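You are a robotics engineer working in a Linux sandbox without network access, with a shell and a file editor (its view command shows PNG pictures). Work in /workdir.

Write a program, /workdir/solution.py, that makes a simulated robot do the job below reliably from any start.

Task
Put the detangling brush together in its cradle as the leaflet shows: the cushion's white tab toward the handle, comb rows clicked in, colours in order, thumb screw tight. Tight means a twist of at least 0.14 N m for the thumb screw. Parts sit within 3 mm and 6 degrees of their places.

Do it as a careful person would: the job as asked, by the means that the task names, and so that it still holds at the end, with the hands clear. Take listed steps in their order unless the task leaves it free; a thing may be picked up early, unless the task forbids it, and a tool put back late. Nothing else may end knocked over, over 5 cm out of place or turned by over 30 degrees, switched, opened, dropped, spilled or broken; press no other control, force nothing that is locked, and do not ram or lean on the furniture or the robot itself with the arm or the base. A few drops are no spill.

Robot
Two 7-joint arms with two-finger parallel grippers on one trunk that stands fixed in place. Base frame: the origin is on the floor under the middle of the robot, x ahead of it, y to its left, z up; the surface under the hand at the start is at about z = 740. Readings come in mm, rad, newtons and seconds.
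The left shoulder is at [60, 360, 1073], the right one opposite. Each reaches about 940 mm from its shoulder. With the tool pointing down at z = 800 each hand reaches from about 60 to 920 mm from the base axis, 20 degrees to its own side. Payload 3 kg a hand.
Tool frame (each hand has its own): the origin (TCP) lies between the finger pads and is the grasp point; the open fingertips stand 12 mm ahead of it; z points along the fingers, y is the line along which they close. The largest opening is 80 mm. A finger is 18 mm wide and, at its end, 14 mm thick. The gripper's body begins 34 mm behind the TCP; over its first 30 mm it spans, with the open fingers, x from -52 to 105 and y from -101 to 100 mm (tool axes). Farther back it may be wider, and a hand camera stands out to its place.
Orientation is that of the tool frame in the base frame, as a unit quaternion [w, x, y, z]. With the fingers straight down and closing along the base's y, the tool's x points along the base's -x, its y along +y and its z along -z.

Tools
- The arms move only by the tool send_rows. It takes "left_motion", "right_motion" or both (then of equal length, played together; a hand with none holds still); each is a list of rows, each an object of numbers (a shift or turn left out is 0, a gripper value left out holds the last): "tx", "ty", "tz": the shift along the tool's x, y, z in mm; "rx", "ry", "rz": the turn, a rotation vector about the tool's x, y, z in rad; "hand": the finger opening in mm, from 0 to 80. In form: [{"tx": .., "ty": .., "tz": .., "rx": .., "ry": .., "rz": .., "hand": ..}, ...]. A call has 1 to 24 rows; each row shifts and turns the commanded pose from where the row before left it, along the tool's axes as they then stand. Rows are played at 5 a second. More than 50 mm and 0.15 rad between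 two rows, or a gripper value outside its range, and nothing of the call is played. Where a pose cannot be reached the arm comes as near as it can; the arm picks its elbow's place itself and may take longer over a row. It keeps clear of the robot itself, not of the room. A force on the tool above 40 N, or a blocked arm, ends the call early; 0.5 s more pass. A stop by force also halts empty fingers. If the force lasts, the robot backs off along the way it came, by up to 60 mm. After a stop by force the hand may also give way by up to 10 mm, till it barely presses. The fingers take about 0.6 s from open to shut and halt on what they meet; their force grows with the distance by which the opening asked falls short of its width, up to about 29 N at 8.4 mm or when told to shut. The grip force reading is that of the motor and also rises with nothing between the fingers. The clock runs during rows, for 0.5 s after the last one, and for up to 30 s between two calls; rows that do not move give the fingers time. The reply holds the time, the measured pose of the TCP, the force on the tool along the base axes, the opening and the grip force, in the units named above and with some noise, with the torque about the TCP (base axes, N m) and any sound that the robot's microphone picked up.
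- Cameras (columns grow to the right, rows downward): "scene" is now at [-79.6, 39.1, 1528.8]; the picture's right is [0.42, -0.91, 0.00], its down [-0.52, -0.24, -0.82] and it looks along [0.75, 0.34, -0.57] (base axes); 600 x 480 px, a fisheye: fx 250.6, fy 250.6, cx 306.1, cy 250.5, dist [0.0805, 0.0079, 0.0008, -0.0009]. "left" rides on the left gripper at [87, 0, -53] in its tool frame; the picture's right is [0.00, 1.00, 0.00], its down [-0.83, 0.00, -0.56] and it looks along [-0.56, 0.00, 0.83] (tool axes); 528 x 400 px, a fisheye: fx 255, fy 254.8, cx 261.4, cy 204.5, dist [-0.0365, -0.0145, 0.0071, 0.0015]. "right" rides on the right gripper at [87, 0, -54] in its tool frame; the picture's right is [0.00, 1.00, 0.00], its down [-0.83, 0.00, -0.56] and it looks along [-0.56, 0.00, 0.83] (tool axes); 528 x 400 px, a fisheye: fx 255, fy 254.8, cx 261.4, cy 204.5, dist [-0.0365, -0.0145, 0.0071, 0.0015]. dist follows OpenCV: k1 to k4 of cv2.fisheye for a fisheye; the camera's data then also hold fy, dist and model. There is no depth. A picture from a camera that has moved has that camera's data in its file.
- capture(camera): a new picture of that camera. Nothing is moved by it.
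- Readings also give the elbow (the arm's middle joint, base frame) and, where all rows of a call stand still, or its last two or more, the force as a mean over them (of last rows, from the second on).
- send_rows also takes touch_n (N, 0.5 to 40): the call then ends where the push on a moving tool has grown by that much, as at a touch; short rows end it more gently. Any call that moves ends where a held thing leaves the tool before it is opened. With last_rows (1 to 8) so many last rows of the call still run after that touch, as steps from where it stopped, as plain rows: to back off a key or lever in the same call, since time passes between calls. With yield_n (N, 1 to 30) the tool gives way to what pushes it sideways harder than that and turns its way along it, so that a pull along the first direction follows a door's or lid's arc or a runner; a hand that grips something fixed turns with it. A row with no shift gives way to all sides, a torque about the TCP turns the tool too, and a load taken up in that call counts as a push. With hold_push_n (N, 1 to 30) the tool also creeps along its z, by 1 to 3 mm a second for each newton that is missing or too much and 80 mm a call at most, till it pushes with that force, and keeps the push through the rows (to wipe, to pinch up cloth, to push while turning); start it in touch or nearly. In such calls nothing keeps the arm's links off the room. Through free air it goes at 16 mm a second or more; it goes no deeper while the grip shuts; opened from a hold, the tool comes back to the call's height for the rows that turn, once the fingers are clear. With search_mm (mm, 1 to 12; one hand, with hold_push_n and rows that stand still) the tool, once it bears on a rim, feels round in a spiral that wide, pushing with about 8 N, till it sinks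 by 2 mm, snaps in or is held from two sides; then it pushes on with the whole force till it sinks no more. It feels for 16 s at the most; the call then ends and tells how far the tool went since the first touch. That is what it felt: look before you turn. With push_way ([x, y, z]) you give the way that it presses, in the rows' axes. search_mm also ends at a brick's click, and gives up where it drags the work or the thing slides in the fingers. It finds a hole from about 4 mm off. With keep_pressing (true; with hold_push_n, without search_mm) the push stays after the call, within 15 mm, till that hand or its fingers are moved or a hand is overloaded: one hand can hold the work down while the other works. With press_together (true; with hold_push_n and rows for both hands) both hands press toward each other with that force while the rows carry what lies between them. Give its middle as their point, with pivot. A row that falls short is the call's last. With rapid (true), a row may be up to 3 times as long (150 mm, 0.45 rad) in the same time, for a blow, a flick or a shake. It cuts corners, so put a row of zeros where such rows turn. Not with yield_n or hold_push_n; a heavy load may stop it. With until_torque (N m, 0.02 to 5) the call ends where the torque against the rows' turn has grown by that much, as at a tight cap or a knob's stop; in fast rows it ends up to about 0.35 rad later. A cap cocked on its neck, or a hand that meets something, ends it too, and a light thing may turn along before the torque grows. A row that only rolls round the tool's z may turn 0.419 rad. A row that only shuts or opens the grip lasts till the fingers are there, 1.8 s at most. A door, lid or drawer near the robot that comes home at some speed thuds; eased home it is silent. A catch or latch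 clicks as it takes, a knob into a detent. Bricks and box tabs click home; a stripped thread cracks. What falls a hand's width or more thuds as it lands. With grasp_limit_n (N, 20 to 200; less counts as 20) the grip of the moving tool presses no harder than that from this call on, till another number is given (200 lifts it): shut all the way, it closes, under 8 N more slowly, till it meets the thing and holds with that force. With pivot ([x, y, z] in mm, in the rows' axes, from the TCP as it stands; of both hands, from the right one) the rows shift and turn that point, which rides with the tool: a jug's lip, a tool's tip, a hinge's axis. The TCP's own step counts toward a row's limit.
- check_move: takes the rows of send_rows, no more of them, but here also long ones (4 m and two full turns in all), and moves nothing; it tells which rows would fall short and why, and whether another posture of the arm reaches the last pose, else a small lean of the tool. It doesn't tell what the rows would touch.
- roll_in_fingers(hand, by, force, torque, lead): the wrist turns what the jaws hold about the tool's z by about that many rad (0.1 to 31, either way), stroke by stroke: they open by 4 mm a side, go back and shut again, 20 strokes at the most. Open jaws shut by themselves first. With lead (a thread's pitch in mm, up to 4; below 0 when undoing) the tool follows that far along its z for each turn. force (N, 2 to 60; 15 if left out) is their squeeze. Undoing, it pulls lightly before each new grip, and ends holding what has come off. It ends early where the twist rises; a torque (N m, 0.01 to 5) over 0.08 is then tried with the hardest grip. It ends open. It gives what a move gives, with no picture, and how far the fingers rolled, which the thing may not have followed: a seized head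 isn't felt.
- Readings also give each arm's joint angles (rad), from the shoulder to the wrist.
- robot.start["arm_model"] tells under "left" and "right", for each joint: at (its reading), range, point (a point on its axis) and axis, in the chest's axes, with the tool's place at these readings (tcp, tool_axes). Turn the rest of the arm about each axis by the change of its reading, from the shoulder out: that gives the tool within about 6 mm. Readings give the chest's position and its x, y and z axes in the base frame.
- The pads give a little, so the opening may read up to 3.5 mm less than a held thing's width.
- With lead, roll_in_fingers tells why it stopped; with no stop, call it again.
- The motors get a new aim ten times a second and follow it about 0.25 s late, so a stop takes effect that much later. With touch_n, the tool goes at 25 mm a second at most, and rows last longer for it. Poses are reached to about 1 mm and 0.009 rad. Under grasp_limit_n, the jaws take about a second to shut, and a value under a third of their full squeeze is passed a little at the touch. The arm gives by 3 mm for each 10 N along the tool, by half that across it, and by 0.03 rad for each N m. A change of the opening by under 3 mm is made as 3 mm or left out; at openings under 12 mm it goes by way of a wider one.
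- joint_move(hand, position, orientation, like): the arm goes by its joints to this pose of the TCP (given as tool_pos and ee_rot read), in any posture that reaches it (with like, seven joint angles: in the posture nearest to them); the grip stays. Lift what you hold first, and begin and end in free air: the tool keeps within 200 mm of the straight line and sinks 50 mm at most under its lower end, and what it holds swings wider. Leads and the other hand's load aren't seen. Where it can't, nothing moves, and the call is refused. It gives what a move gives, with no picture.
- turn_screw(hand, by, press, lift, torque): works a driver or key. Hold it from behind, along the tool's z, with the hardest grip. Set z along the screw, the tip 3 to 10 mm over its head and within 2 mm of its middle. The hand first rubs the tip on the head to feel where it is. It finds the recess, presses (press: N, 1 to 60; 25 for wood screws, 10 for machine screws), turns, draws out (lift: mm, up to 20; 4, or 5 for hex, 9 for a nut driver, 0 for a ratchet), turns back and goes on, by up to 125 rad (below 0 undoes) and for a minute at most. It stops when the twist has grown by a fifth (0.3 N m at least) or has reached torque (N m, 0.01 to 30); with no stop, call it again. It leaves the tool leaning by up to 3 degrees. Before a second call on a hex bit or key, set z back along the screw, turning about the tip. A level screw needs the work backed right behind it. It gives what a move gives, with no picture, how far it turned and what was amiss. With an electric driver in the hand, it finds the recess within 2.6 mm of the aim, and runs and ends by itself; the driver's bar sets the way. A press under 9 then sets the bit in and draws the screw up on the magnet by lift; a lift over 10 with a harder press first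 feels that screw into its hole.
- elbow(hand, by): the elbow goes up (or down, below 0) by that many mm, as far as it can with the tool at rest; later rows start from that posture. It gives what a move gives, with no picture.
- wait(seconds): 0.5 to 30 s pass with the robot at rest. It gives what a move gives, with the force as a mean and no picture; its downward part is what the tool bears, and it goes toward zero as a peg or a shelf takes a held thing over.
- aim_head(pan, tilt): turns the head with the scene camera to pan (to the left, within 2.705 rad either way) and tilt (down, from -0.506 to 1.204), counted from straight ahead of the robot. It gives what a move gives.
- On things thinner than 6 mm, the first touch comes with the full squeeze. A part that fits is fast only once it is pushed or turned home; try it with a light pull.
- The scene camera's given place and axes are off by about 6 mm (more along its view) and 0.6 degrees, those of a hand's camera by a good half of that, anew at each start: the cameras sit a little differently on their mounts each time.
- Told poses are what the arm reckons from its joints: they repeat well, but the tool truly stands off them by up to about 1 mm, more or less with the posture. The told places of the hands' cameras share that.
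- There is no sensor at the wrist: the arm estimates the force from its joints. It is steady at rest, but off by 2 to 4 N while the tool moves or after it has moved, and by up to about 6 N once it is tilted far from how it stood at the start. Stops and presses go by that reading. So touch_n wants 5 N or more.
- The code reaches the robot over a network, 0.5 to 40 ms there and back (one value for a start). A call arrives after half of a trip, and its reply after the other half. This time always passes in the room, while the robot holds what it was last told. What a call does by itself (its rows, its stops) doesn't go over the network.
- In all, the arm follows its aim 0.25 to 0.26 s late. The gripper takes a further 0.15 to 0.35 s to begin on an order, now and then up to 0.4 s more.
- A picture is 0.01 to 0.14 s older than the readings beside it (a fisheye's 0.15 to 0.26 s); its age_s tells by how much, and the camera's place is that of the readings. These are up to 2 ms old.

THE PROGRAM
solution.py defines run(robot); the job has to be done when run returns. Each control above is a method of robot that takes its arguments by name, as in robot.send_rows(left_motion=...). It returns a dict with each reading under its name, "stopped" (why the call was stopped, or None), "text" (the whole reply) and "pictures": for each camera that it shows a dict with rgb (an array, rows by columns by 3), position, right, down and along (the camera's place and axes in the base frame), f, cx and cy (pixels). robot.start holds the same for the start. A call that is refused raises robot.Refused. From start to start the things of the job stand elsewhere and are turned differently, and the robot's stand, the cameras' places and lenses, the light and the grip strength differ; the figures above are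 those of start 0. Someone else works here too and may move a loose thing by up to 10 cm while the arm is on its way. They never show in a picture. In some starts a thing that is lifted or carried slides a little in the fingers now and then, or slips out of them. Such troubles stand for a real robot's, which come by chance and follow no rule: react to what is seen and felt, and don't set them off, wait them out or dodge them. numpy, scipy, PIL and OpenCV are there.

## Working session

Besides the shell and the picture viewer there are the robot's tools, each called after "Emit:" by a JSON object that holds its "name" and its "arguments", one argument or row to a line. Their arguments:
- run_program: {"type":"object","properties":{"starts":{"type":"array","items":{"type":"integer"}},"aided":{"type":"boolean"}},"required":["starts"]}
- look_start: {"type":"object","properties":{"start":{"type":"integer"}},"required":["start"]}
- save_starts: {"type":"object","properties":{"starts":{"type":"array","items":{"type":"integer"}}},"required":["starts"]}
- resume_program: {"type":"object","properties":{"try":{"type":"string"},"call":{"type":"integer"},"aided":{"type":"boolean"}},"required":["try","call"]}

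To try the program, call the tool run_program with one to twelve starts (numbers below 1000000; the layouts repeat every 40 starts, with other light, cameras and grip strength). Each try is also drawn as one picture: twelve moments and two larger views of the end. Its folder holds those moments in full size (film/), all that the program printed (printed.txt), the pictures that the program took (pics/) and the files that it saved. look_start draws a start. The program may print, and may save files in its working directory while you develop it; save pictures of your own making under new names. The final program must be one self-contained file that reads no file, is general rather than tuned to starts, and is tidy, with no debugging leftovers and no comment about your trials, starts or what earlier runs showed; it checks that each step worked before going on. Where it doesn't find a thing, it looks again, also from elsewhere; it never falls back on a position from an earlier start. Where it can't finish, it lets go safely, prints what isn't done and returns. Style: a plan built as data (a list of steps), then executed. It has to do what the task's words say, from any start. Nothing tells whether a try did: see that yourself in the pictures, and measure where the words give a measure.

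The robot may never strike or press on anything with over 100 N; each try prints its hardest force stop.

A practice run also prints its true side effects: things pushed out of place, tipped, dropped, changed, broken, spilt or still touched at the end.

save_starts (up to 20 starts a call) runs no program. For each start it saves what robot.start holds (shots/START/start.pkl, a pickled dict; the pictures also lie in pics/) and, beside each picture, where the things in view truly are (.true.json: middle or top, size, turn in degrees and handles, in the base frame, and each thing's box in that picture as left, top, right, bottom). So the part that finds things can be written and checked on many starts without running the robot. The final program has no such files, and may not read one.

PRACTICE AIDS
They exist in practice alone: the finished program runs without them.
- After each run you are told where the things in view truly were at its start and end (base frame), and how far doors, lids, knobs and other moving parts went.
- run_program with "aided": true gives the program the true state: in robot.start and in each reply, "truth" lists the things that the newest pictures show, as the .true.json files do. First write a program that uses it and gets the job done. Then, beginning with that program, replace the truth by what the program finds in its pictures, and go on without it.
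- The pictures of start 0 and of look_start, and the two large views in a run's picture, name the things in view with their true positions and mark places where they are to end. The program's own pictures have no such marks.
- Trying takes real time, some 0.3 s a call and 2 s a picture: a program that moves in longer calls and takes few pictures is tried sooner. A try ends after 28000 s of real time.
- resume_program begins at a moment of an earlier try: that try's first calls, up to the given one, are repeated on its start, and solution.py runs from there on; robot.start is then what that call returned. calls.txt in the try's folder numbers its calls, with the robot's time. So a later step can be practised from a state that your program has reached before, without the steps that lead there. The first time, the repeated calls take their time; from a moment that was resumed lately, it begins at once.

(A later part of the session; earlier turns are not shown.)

```bash
cd /workdir; cat dev/src/f_bench.py; cat dev/percep.py dev/lib.py
```

```text
# ---------------------------------------------------------------- the bench

ON_TABLE = [4, 4, 0.01, 1e-4, 1e-4, 0.15]       # slack of a thing that lies flat
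PROPPED = [4, 4, 4, 0.15, 0.15, 0.15]           # slack of a thing that may lean on another
WORK_AREA = (330, 430)                          # half spans round the brush in which parts are sought
CLOSE = 260.0                                   # nearness from which a view shows how a part lies
LEAST_OVERLAP = 0.35
LEAFLET_LEAN = 33.0                             # degrees from upright


class Part(Thing):
    """A thing of the kit. Its pose is None while it is in a hand or isn't found."""

    def __init__(self, name):
        self.name, self.kind = name, KIT[name]
        super().__init__(self.kind.shape, None)
        self.views = []         # the closest views of it since it last moved
        self.sure = False       # whether it has been seen from close by, or put down, since
        self.fitted = False
        self.failed = []        # grasps that didn't work, in its own frame

    def posture(self):
        """The nearest way of lying, as its number, and the degrees by which the part is off it."""
        angles = [np.degrees(np.arccos(np.clip(rest[2] @ self.pose[2, :3], -1, 1))) for rest in self.kind.rests]
        return int(np.argmin(angles)), min(angles)

    def laid_flat(self, surface):
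        """The pose that the part would settle into on a level surface."""
        lean = Rotation.align_vectors([UP], [self.pose[:3, :3] @ self.kind.rests[self.posture()[0]][2]])[0]
        return resting(self.shape, lean.as_matrix() @ self.pose[:3, :3], [*self.middle[:2], surface])

    def mean_overlap(self):
        shares = [(self.overlap(view), nearness(view, self.middle) ** -2) for view in self.views]
        shares = [(share, weight) for share, weight in shares if share is not None]
        return sum(share * weight for share, weight in shares) / (sum(weight for _, weight in shares) + 1e-12)


def nearness(view, point):
    """The distance from which a view shows a point, counting a slanting look as farther."""
    sight = view.camera()[:3, 3] - point
    return np.linalg.norm(sight) ** 1.5 / max(sight[2], 1.0) ** 0.5 if view.shows(view.project([point]))[0] else np.inf


def closest(views, point):
    """The three views that show a point best, less those that are much worse than the first."""
    views = sorted(views, key=lambda view: nearness(view, point))[:3]
    return [view for view in views if nearness(view, point) < 2.5 * nearness(views[0], point)]


class Bench:
    """What the pictures have told of the table: the kit, the leaflet behind it and other things."""

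    def __init__(self):
        self.table = TABLE_HEIGHT
        self.parts = {name: Part(name) for name in KIT}
        self.back = self.parts['brush back']
        self.leaflet = None                                     # a point of its foot and the way behind it
        self.clutter, self.large = np.zeros((0, 2)), np.zeros(0, bool)
        self.wood = None                                        # outline of the wooden top

    def things(self, *without):
        """All that has a known place, but for those named."""
        known = [part for part in self.parts.values() if part.pose is not None and part not in without]
        return known + [Thing(CRADLE, self.back.pose)] * (self.back in known)

    def loose(self):
        return [part for part in self.parts.values() if part.kind.seat and not part.fitted]

    def surface(self, part):
        return self.table + (BACK.box[0, 2] if part is self.back else 0.0)

    def before_leaflet(self, points):
        """How far points lie before the foot of the leaflet."""
        return np.inf if self.leaflet is None else (self.leaflet[0] - points[..., :2]) @ self.leaflet[1]

    def on_wood(self, point):
        """How far a point lies inside the wooden top."""
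        return cv2.pointPolygonTest(self.wood, (float(point[0]), float(point[1])), True)

    def settle(self, part, reaches=(5, 3, 2, 1.5)):
        """Fit a part to its views: flat on the table, unless it lies on or against something."""
        others = self.things(part)
        flat = Thing(part.shape, part.laid_flat(self.surface(part)))
        propped = part in self.loose() and any(other.distance(flat.skin(5)).min() < 0.5 for other in others)
        if not propped:
            part.pose = flat.pose
        part.slack = np.array(PROPPED if propped else ON_TABLE, float)
        fit([part], part.views, others, reaches)
        part.pose = shifted(part.pose, UP * max(0.0, self.table - part.skin(5)[:, 2].min()))

    def identify(self, part, views, place):
        """The likeliest pose of a part near a place: its overlap, the pose and the views that gave it."""
        views = closest(views, place)
        if not views:
            return 0.0, None, []
        close = nearness(views[0], place) < CLOSE
        span = np.ptp(part.shape.box, axis=0).max() / 2 + 30
        found = ranked((overlap * (0.85 if number else 1.0), guess)
                       for number, rest in enumerate(part.kind.rests[:3 if close else 2])
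                       for overlap, guess in sightings(views[0], part.shape, rest, place, (span, span), span / 40, 6))
        trials = [(0.0, 0.0, None, [])]
        for overlap, guess in distinct(found, lambda a, b: gap(a[1], b[1])[1] > 40, 5 if close else 2):
            if overlap > max(0.2, 0.7 * found[0][0]):
                part.pose, part.views = guess, views[:1]
                self.settle(part, (6, 4, 2.5))
                part.views = views
                self.settle(part)
                overlap = part.mean_overlap()
                merit = overlap + close * part.support + 0.5 * part.marks(views[0]) - 0.1 * (part.posture()[0] > 0)
                trials.append((merit, overlap, part.pose, views))
        return ranked(trials)[0][1:]

    def likelihood(self, part, place):
        """Less than 1 for a place where something else would explain a patch of the part's tone."""
        alike = [thing for thing in self.things(part) if thing.shape.tone == part.shape.tone]
        taken = (any(thing.distance(place[None])[0] < 10 for thing in alike)
                 or (np.linalg.norm(self.clutter[self.large] - place[:2], axis=1) < 8).any())
        return 0.0 if self.before_leaflet(place) < 0 else 0.55 if taken else 1.0

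    def find(self, part, views, centre=None, spans=WORK_AREA):
        """Seek a part in these views, the newest last; its pose is None if they don't show it."""
        centre = np.array([*(self.back.middle if centre is None else centre)[:2], self.surface(part)])
        found = [(overlap, np.append(apply(guess, part.shape.box.mean(0))[:2], centre[2])) for view in views
                 for overlap, guess in sightings(view, part.shape, part.kind.rests[0], centre, spans, 3.0, 15)
                 if overlap > 0.15]
        found = ranked((overlap * self.likelihood(part, place), place) for overlap, place in found)
        trials = [(LEAST_OVERLAP, None, [])]
        for overlap, place in distinct(found, lambda a, b: np.linalg.norm(a[1] - b[1]) > 30, 3):
            if overlap > 0.6 * found[0][0]:
                gone = [index for index, view in enumerate(views) if self.shows_empty(view, part, place)]
                overlap, where, seen = self.identify(part, views[max(gone, default=-1) + 1:], place)
                trials.append((overlap * self.likelihood(part, place), where, seen))
        part.score, part.pose, part.views = ranked(trials)[0]
        part.sure = part.pose is not None and nearness(part.views[0], part.middle) < CLOSE
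        return part.pose is not None

    def in_sight(self, view, points, *without):
        """Whether a view shows most of these points, with nothing in the way."""
        seen = view.shows(view.project(points))
        for thing in self.things(*without):
            seen[seen] = ~thing.hides(points[seen], view.camera()[:3, 3])
        return seen.mean() > 0.7

    def shows_empty(self, view, part, place):
        """Whether a view has a clear sight of a place and shows none of the part's tone there."""
        span = min(np.ptp(part.shape.box, axis=0)[1], 60) / 2 + 4
        points = place + lattice(*[np.linspace(-span, span, 12)] * 2, 6).reshape(-1, 3)
        return (nearness(view, place) < 700 and self.in_sight(view, points, part)
                and sample(view.likeness(part.shape.tone), view.project(points)).mean() < 0.03)

    def observe(self, view):
        """Bring the loose parts up to date with a new view."""
        for part in self.loose():
            if part.pose is None or not self.in_sight(view, part.skin(60), part):
                continue
            distance, overlap = nearness(view, part.middle), part.overlap(view)
            if distance > 2 * CLOSE or overlap is None:
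                continue
            if overlap < (LEAST_OVERLAP if part.sure and distance < CLOSE else 0.1):
                self.find(part, [view], part.middle, (140, 140))
            elif distance < CLOSE and part.sure:
                part.views = closest(part.views + [view], part.middle)
                self.settle(part)
            elif distance < CLOSE:
                self.find(part, part.views + [view], part.middle, (50, 50))

    def find_leaflet(self, views):
        """Find the line behind the brush at which the wood gives way to white paper."""
        best = 0.0
        for yaw in np.arange(-8.0, 8.1, 1.0):
            axes = turn('z', yaw) @ self.back.pose[:3, :3]
            points = self.back.pose[:3, 3] + lattice(np.arange(-130, 131, 10), np.arange(150, 360), 0) @ axes.T
            paper, count = 0.0, 1e-6
            for view in views:
                pixels = view.project(points)
                seen = view.shows(pixels)
                paper += (seen * sample(view.likeness('white') - view.likeness('wood'), pixels)).sum(0)
                count += seen.sum(0)
            rise = np.convolve(paper / count, np.r_[np.ones(6), -np.ones(6)], 'valid')
            if rise.max() > best:
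                best, self.leaflet = rise.max(), (points[len(points) // 2, rise.argmax() + 5, :2], axes[:2, 1])

    def find_clutter(self, views):
        """Note the wooden top, the spots that coloured things outside the kit take up, and which are large."""
        points = lattice(np.arange(-280, 300, 4), np.arange(-560, 560, 4), 0) + [*self.back.middle[:2], self.table]
        foreign, wood, count = 0.0, 0.0, 1e-6
        for view in views:
            known = view.paint(np.zeros_like(view.clear), [c for thing in self.things() for c in thing.corners()])
            vivid = ramp(view.hsv[..., 1] - 0.33, 0.1) * ramp(view.hsv[..., 2] - 0.12, 0.1) * (1 - view.likeness('wood'))
            pixels = view.project(points)
            seen = view.shows(pixels)
            foreign += seen * sample(vivid * (1 - cv2.dilate(known, np.ones((7, 7), np.uint8))), pixels)
            wood += seen * sample(view.likeness('wood') * (view.hsv[..., 2] > 0.45), pixels)
            count += seen
        self.wood = cv2.convexHull(points[ndimage.binary_opening(wood / count > 0.6, np.ones((9, 9)))][:, :2].astype(np.float32))
        taken = ndimage.binary_opening((foreign / count > 0.55) & (self.before_leaflet(points) > 0), np.ones((3, 3)))
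        labels, _ = ndimage.label(ndimage.binary_closing(taken, np.ones((3, 3))))
        self.clutter, self.large = points[labels > 0][:, :2], np.bincount(labels.ravel())[labels[labels > 0]] > 170

    def take_stock(self, views):
        """Find all that isn't yet known in views of the whole table."""
        if self.leaflet is None:
            self.find_leaflet(views)
        for parts in ([self.parts['rack'], self.parts['holder']], self.loose()):
            for part in parts:
                if part.pose is None:
                    self.find(part, views)
            self.find_clutter(views)
import sys,time; sys.path.insert(0,'dev')
import numpy as np; np.set_printoptions(suppress=True)
from lib import *
def tname(n): return {'cushion':'brush cushion','frame':'brush frame'}.get(n,n.replace(' row',' comb row'))
def survey(s,verbose=False):
    D=pickle.load(open(f'data/{s}.pkl','rb')); L=D['log']; T=D['truth']; M={'left':np.zeros(6),'right':np.zeros(6)}
    for e in L: e['v']=view_of(e,M[e['cam']])
    B=Bench()
    B.find(B.back,[e['v'] for e in L if e['tag']=='start'],[600,0],(350,500)); tb=np.array(T['brush back']['centre'])+[0,56.5,-15]
    for cam in ('right','left'):
        V=[e['v'] for e in L if e['tag']=='calib' and e['cam']==cam]
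        b=Thing(BACK,B.back.pose,[5,5,.3,.003,.003,.05]); fit([b],V,reaches=(12,8,5,3,2,1.5,1.5),mount_slack=[4,4,4,.008,.008,.008])
        if cam=='right': B.back.pose=b.pose
    V=[e['v'] for e in L if e['tag']=='over']
    B.take_stock(V)
    return B,L,T,V
def report(B,T,tol):
    out=[]
    for n,ref in (('rack',[35,120,0]),('holder',[170,105,0])):
        p=B.parts[n]; d=apply(inverse(B.back.pose),p.pose[:3,3])-ref if p.pose is not None else np.ones(3)*999
        if np.abs(d).max()>3: out.append(f"{n} !!{d.round(0)}")
    for p in B.loose():
        t=T[tname(p.name)]; ok=p.pose is not None; d=p.middle-t['centre'] if ok else np.ones(3)*999
        tilt=np.degrees(np.arccos(p.pose[2,2])) if ok else 0; dy=wrap(heading(p.pose[:3,1])-90-t['yaw']+(180 if t['tilt']>20 else 0)) if ok else 0
        bad=np.abs(d).max()>tol or tol<3 and (abs(tilt-t['tilt'])>4 or abs(dy)>5 and abs(t['tilt']-90)<4 or abs(dy)>5 and t['tilt']==0)
        out.append(f"{p.name[:4]} {p.score:.2f}"+(f"/{p.support:.2f}" if tol<3 else '')+(f" !!{d.round(1)} tilt {tilt:.0f}/{t['tilt']} dyaw {dy:.0f}" if bad else ''))
    return ' | '.join(out)
if __name__=='__main__':
  for s in sys.argv[1:]:
    t0=time.time(); B,L,T,V=survey(s); print(s,report(B,T,5),'t',round(time.time()-t0)); t0=time.time()
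    for e in L:
        if e['tag'].startswith('close'): B.observe(e['v'])
    print('   close',report(B,T,2),'t',round(time.time()-t0),flush=True)
    pickle.dump(dict(poses={n:p.pose for n,p in B.parts.items()},leaflet=B.leaflet,clutter=B.clutter,large=B.large,wood=B.wood),open(f'data/{s}.est','wb'))
"""dev helpers: loads the source parts into one namespace"""
import glob,pickle,json,sys,os
import numpy as np, cv2
ROOT=os.path.dirname(os.path.abspath(__file__))
for f in sorted(glob.glob(ROOT+'/src/*.py')):
    exec(compile(open(f).read(),f,'exec'),globals())
def tool_of(read,h):
    q=read[h+'_ee_rot']; return pose(read[h+'_tool_pos'],Rotation.from_quat([q[1],q[2],q[3],q[0]]).as_matrix())
def view_of(e,mount):
    return View(e['pic'],tool_of(e['read'],e['cam']),e['read'][e['cam']+'_opening'],mount)
def overlay(view,things,others=(),sc=4,pad=15,crop=None,size=None,found=False):
    pts=[]
    for t in things:
        P,N,F,W=match_edges(view,t,[o for o in (*things,*others) if o is not t],1.5)
        if len(P): pts.append(np.column_stack([view.project(apply(t.pose,P)),F,W]))
    pts=np.vstack(pts) if pts else np.array([[264,200,264,200,0.]])
    if crop is None:
        lo=np.maximum(pts[:,:2].min(0)-pad,0).astype(int); hi=np.minimum(pts[:,:2].max(0)+pad,[527,399]).astype(int)
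    else: lo,hi=np.array(crop[:2]),np.array(crop[2:])
    if size: sc=min(size[0]/(hi-lo)[0],size[1]/(hi-lo)[1])
    im=np.clip(view.rgb[lo[1]:hi[1],lo[0]:hi[0],::-1],0,255).astype(np.uint8)
    im=cv2.resize(im,None,fx=sc,fy=sc,interpolation=cv2.INTER_CUBIC)
    for u,v,fu,fv,w in pts:
        ok=w>0.08 and np.hypot(u-fu,v-fv)<1
        cv2.circle(im,(int(((u-lo[0]+.5)*sc-.5)*8),int(((v-lo[1]+.5)*sc-.5)*8)),10,(0,255,0) if ok else (255,255,0) if w<=0.08 else (0,0,255),-1,cv2.LINE_AA,3)
    if size:
        o=np.zeros((size[1],size[0],3),np.uint8); im=im[:size[1],:size[0]]; o[:im.shape[0],:im.shape[1]]=im; im=o
    return im
def sheet(ims,cols,path='pics/m.png',labels=None):
    ims=[i.copy() for i in ims]
    if labels:
        for i,l in zip(ims,labels): cv2.putText(i,str(l),(3,14),0,0.45,(0,0,0),3); cv2.putText(i,str(l),(3,14),0,0.45,(255,255,255),1)
    while len(ims)%cols: ims.append(ims[0]*0)
    cv2.imwrite(path,np.vstack([np.hstack(ims[i:i+cols]) for i in range(0,len(ims),cols)]))
```

```bash
cd /workdir; cat dev/exp1.py dev/explib.py dev/tab.py; ls runs | tail -30; ls dev
```

```text
def run(robot):
    x=X(robot); R,L=x.R,x.L; Z=740.
    T={}
    def upd(t):
        for o in t: T.setdefault(o['name'],o)
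    upd(robot.start['truth'])
    def look(tag,A):
        r=robot.capture(camera=A.name); upd(r['truth'])
        LOG.append(dict(tag=tag,cam=A.name,pic=r['pictures'][A.name],mount=A.mount.copy(),read={k:v for k,v in x.rd.items() if k not in('pictures','truth','arm_model')}))
    for A in (R,L):
        LOG.append(dict(tag='start',cam=A.name,pic=robot.start['pictures'][A.name],mount=A.mount.copy(),read={k:v for k,v in x.rd.items() if k not in('pictures','truth','arm_model')}))
    b=np.array(T['brush back']['centre']); b[2]=Z; o=b+[0,45,0]
    def park(A): A.move(shifted(A.aim,[0,0,max(0,900-A.aim[2,3])]),upright([350,450*A.side,1050],0))
    park(L)
    def close(A,name):
        c=np.array(T[name]['centre'],float); h=heading(c-A.shoulder)
        for tw in (0,-75*A.side):
            for lean in (0,10,20,30):
                rot=Rotation.from_rotvec(np.radians(lean)*np.array([np.sin(np.radians(h)),-np.cos(np.radians(h)),0])).as_matrix()@upright(c,h+tw)[:3,:3]
                g=pose(c-70*rot[:,2],rot)
                if A.spare(g)[0]>5 and (c[0]<b[0]+160 or lean>=10): break
            if tw and c[0]>b[0]+160: g=shifted(g,[-20,0,15])
            A.move(shifted(g,[0,0,25]),g,rest=2); look('close '+name,A)
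    for A in (R,L):
        for dx in (-90,70):
            g=upright(b+[dx,20+130*A.side,260],0,12)
            while A.spare(g)[0]<10: g=shifted(g,[-10,0,0])
            A.move(g,rest=2); look('over',A)
        h=heading(o-A.shoulder)
        for tw,tilt in ((-85,0),(0,0),(60,22),(60,-18),(100,0),(165,0)):
            g=upright(o+[0,0,75],h-A.side*tw,tilt)
            while A.spare(g)[0]<10: g=shifted(g,-5*unit((o-A.shoulder)*[1,1,0]))
            A.move(g,rest=2); look('calib',A)
        names=[n for n in T if n in('brush cushion','brush frame','thumb screw') or 'comb' in n]
        for n in sorted(names,key=lambda n:T[n]['centre'][1]):
            c=np.array(T[n]['centre']); mine='right' if np.hypot(*(c-R.shoulder)[:2])<np.hypot(*(c-L.shoulder)[:2])+60 else 'left'
            if mine==A.name: close(A,n)
        park(A)
    pickle.dump(dict(log=LOG,truth=T),open('data.pkl','wb'))
import pickle
LOG=[]
class X:
    def __init__(s,robot):
        robot.start.setdefault('arm_model',{'left':{'point':[[60,360,0]]},'right':{'point':[[60,-360,0]]}})
        s.robot=robot; s.rd=dict(robot.start); s.R=Arm(robot,'right',s.rd); s.L=Arm(robot,'left',s.rd)
    def look(s,tag,A=None):
        A=A or s.R; v=A.look(); LOG.append(dict(tag=tag,cam=A.name,pic=v.lens,mount=A.mount.copy(),read={k:x for k,x in s.rd.items() if k not in('pictures','truth','arm_model')}))
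        pickle.dump(LOG,open('log.pkl','wb')); return v
    def say(s,tag,r=None,A=None):
        A=A or s.R; n=A.name
        extra=[l for l in r['text'].split('\n') if not l.startswith(('left_','right_','time_s','chest','head pan','left joints','right joints','truth'))] if r else []
        extra=[l[:200].replace('the commanded pose','cp') for l in extra]
        print(tag,'t',s.rd['time_s'],s.rd[n+'_tool_pos'],'F',s.rd[n+'_contact_force'],'T',s.rd[n+'_ft_torque'],'open',A.opening,s.rd[n+'_gripper_force'],extra)
    def truth(s,name):
        t=s.robot.capture(camera='scene')['truth']
        for o in t:
            if name in o['name']: print('   TRUE',o['name'],o['centre'],o['yaw'],o['tilt'],o['foot_top_z'])
FLAT=[4,4,.01,1e-4,1e-4,.1]
def P(t): return t.pose[:3,3].round(2),round(heading(t.pose[:3,1])-90,2),t.pose[2,:3].round(3),round(t.support,2)
def lying(c,yaw): return pose(c,turn('z',yaw)@turn('y',90))
import json,pickle,glob
for s in range(40):
    T={}
    for c in ['scene','right','left']:
        try:
            for t in json.load(open(f'shots/{s}/pics/000_{c}.true.json'))['things']:
                T[t['name']]=t
        except Exception as e: pass
    d=pickle.load(open(f'shots/{s}/start.pkl','rb'))
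    print('--',s,d['left_tool_pos'],d['right_tool_pos'],d['left_ee_rot'],d['head pan, tilt'])
    for n in ['brush back','brush cushion','brush frame','red comb row','orange comb row','yellow comb row','green comb row','blue comb row','thumb screw']:
        t=T.get(n)
        if t: print('   ',n,t['centre'],t['size'],t['yaw'],t['tilt'],t['foot_top_z'])
        else: print('   ',n,'MISSING')
002_start1
004_start0
005_start0
006_start0
007_start0
008_start0
009_start0
010_start0
011_start0
012_start0
013_start0
014_start0
015_start2
015_start26
016_start10
016_start11
016_start13
016_start16
016_start19
016_start23
016_start25
016_start27
016_start39
016_start5
016_start6
016_start9
base0.py
build.sh
cam0.py
exp1.py
explib.py
flip.py
geo0.pkl
geofit.py
lib.py
mosaic.py
percep.py
show.py
src
tab.py
```

View /workdir/start0/pics/000_right.png

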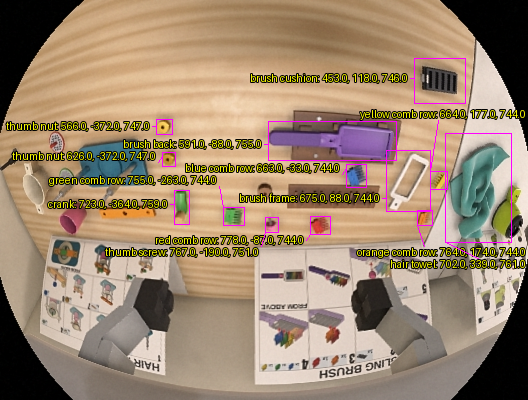

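```bash
cd /workdir; df -h . | tail -1; ls runs/016_start5 runs/016_start5/pics | head -30; head -5 runs/016_start5/calls.txt | cut -c1-250; python dev/tab.py > /tmp/tab.txt; grep "thumb screw" /tmp/tab.txt | awk '{print $(NF-2), $(NF-1), $NF}' | tr '\n' ';'; echo; grep "comb row" /tmp/tab.txt | awk '{print $(NF-2)}' | sort -n | uniq -c | tr '\n' ';'; echo;  grep -E "cushion|frame" /tmp/tab.txt | awk '{print $(NF-2)}' | sort -n | uniq -c | tr '\n' ';'; grep "brush back" /tmp/tab.txt | awk '{print $(NF-1), $NF}' | sort | uniq -c; python - <<'E'
import pickle,numpy as np
for s in (2,5,6,9,10,11,13):
    e=pickle.load(open(f'data/{s}.est','rb')); b=e['poses']['brush back'][:2,3]; w=e['wood'][:,0]
    print(s,b.round(),(w.min(0)-b).round(),(w.max(0)-b).round())
E
```

```text
/dev/vda        252G  2.1G   80G   3% /
runs/016_start5:
calls.txt
film
film.png
pics
printed.txt
solution.py

runs/016_start5/pics:
000_left.json
000_left.png
000_right.json
000_right.png
000_scene.json
000_scene.png
003_right.json
003_right.png
006_right.json
006_right.png
008_right.json
008_right.png
011_right.json
011_right.png
013_right.json
013_right.png
015_right.json
015_right.png
018_right.json
018_right.png
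020_right.json
1 1.7 s send_rows
2 3.5 s send_rows
3 3.5 s capture
4 5.2 s send_rows
5 5.2 s capture
90 [740.0, 762.0];180 [740.0, 768.0];90 [740.0, 762.0];90 [744.0, 766.0];90 [740.0, 762.0];90 [740.0, 762.0];90 [739.0, 763.0];90 [740.0, 762.0];90 [740.0, 762.0];90 [740.0, 762.0];90 [740.0, 762.0];180 [740.0, 768.0];90 [740.0, 762.0];90 [740.0, 762.0];90 [740.0, 762.0];90 [740.0, 762.0];90 [744.0, 766.0];90 [740.0, 762.0];90 [735.0, 767.0];37 [736.0, 776.0];90 [740.0, 762.0];90 [740.0, 762.0];90 [740.0, 762.0];90 [740.0, 762.0];90 [742.0, 768.0];90 [740.0, 762.0];90 [740.0, 762.0];90 [740.0, 762.0];90 [740.0, 762.0];90 [740.0, 762.0];90 [740.0, 762.0];90 [740.0, 762.0];90 [740.0, 762.0];90 [740.0, 762.0];90 [740.0, 762.0];90 [740.0, 762.0];90 [744.0, 766.0];90 [740.0, 762.0];90 [740.0, 762.0];90 [740.0, 762.0];
      1 73;      2 74;      4 75;      1 76;      1 78;      2 84;      3 85;      1 87;      2 88;    179 90;      4 102;
     80 0;     40 [748.0, 763.0]
2 [592. -31.] [-280. -617.] [296. 251.]
5 [591.  68.] [-280. -616.] [296. 248.]
6 [641. -82.] [-280. -616.] [296. 256.]
9 [591. -33.] [-280. -616.] [296. 256.]
10 [ 592. -133.] [-280. -616.] [296. 252.]
11 [591. -83.] [-280. -616.] [296. 252.]
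13 [591. -82.] [-279. -616.] [297. 248.]
```

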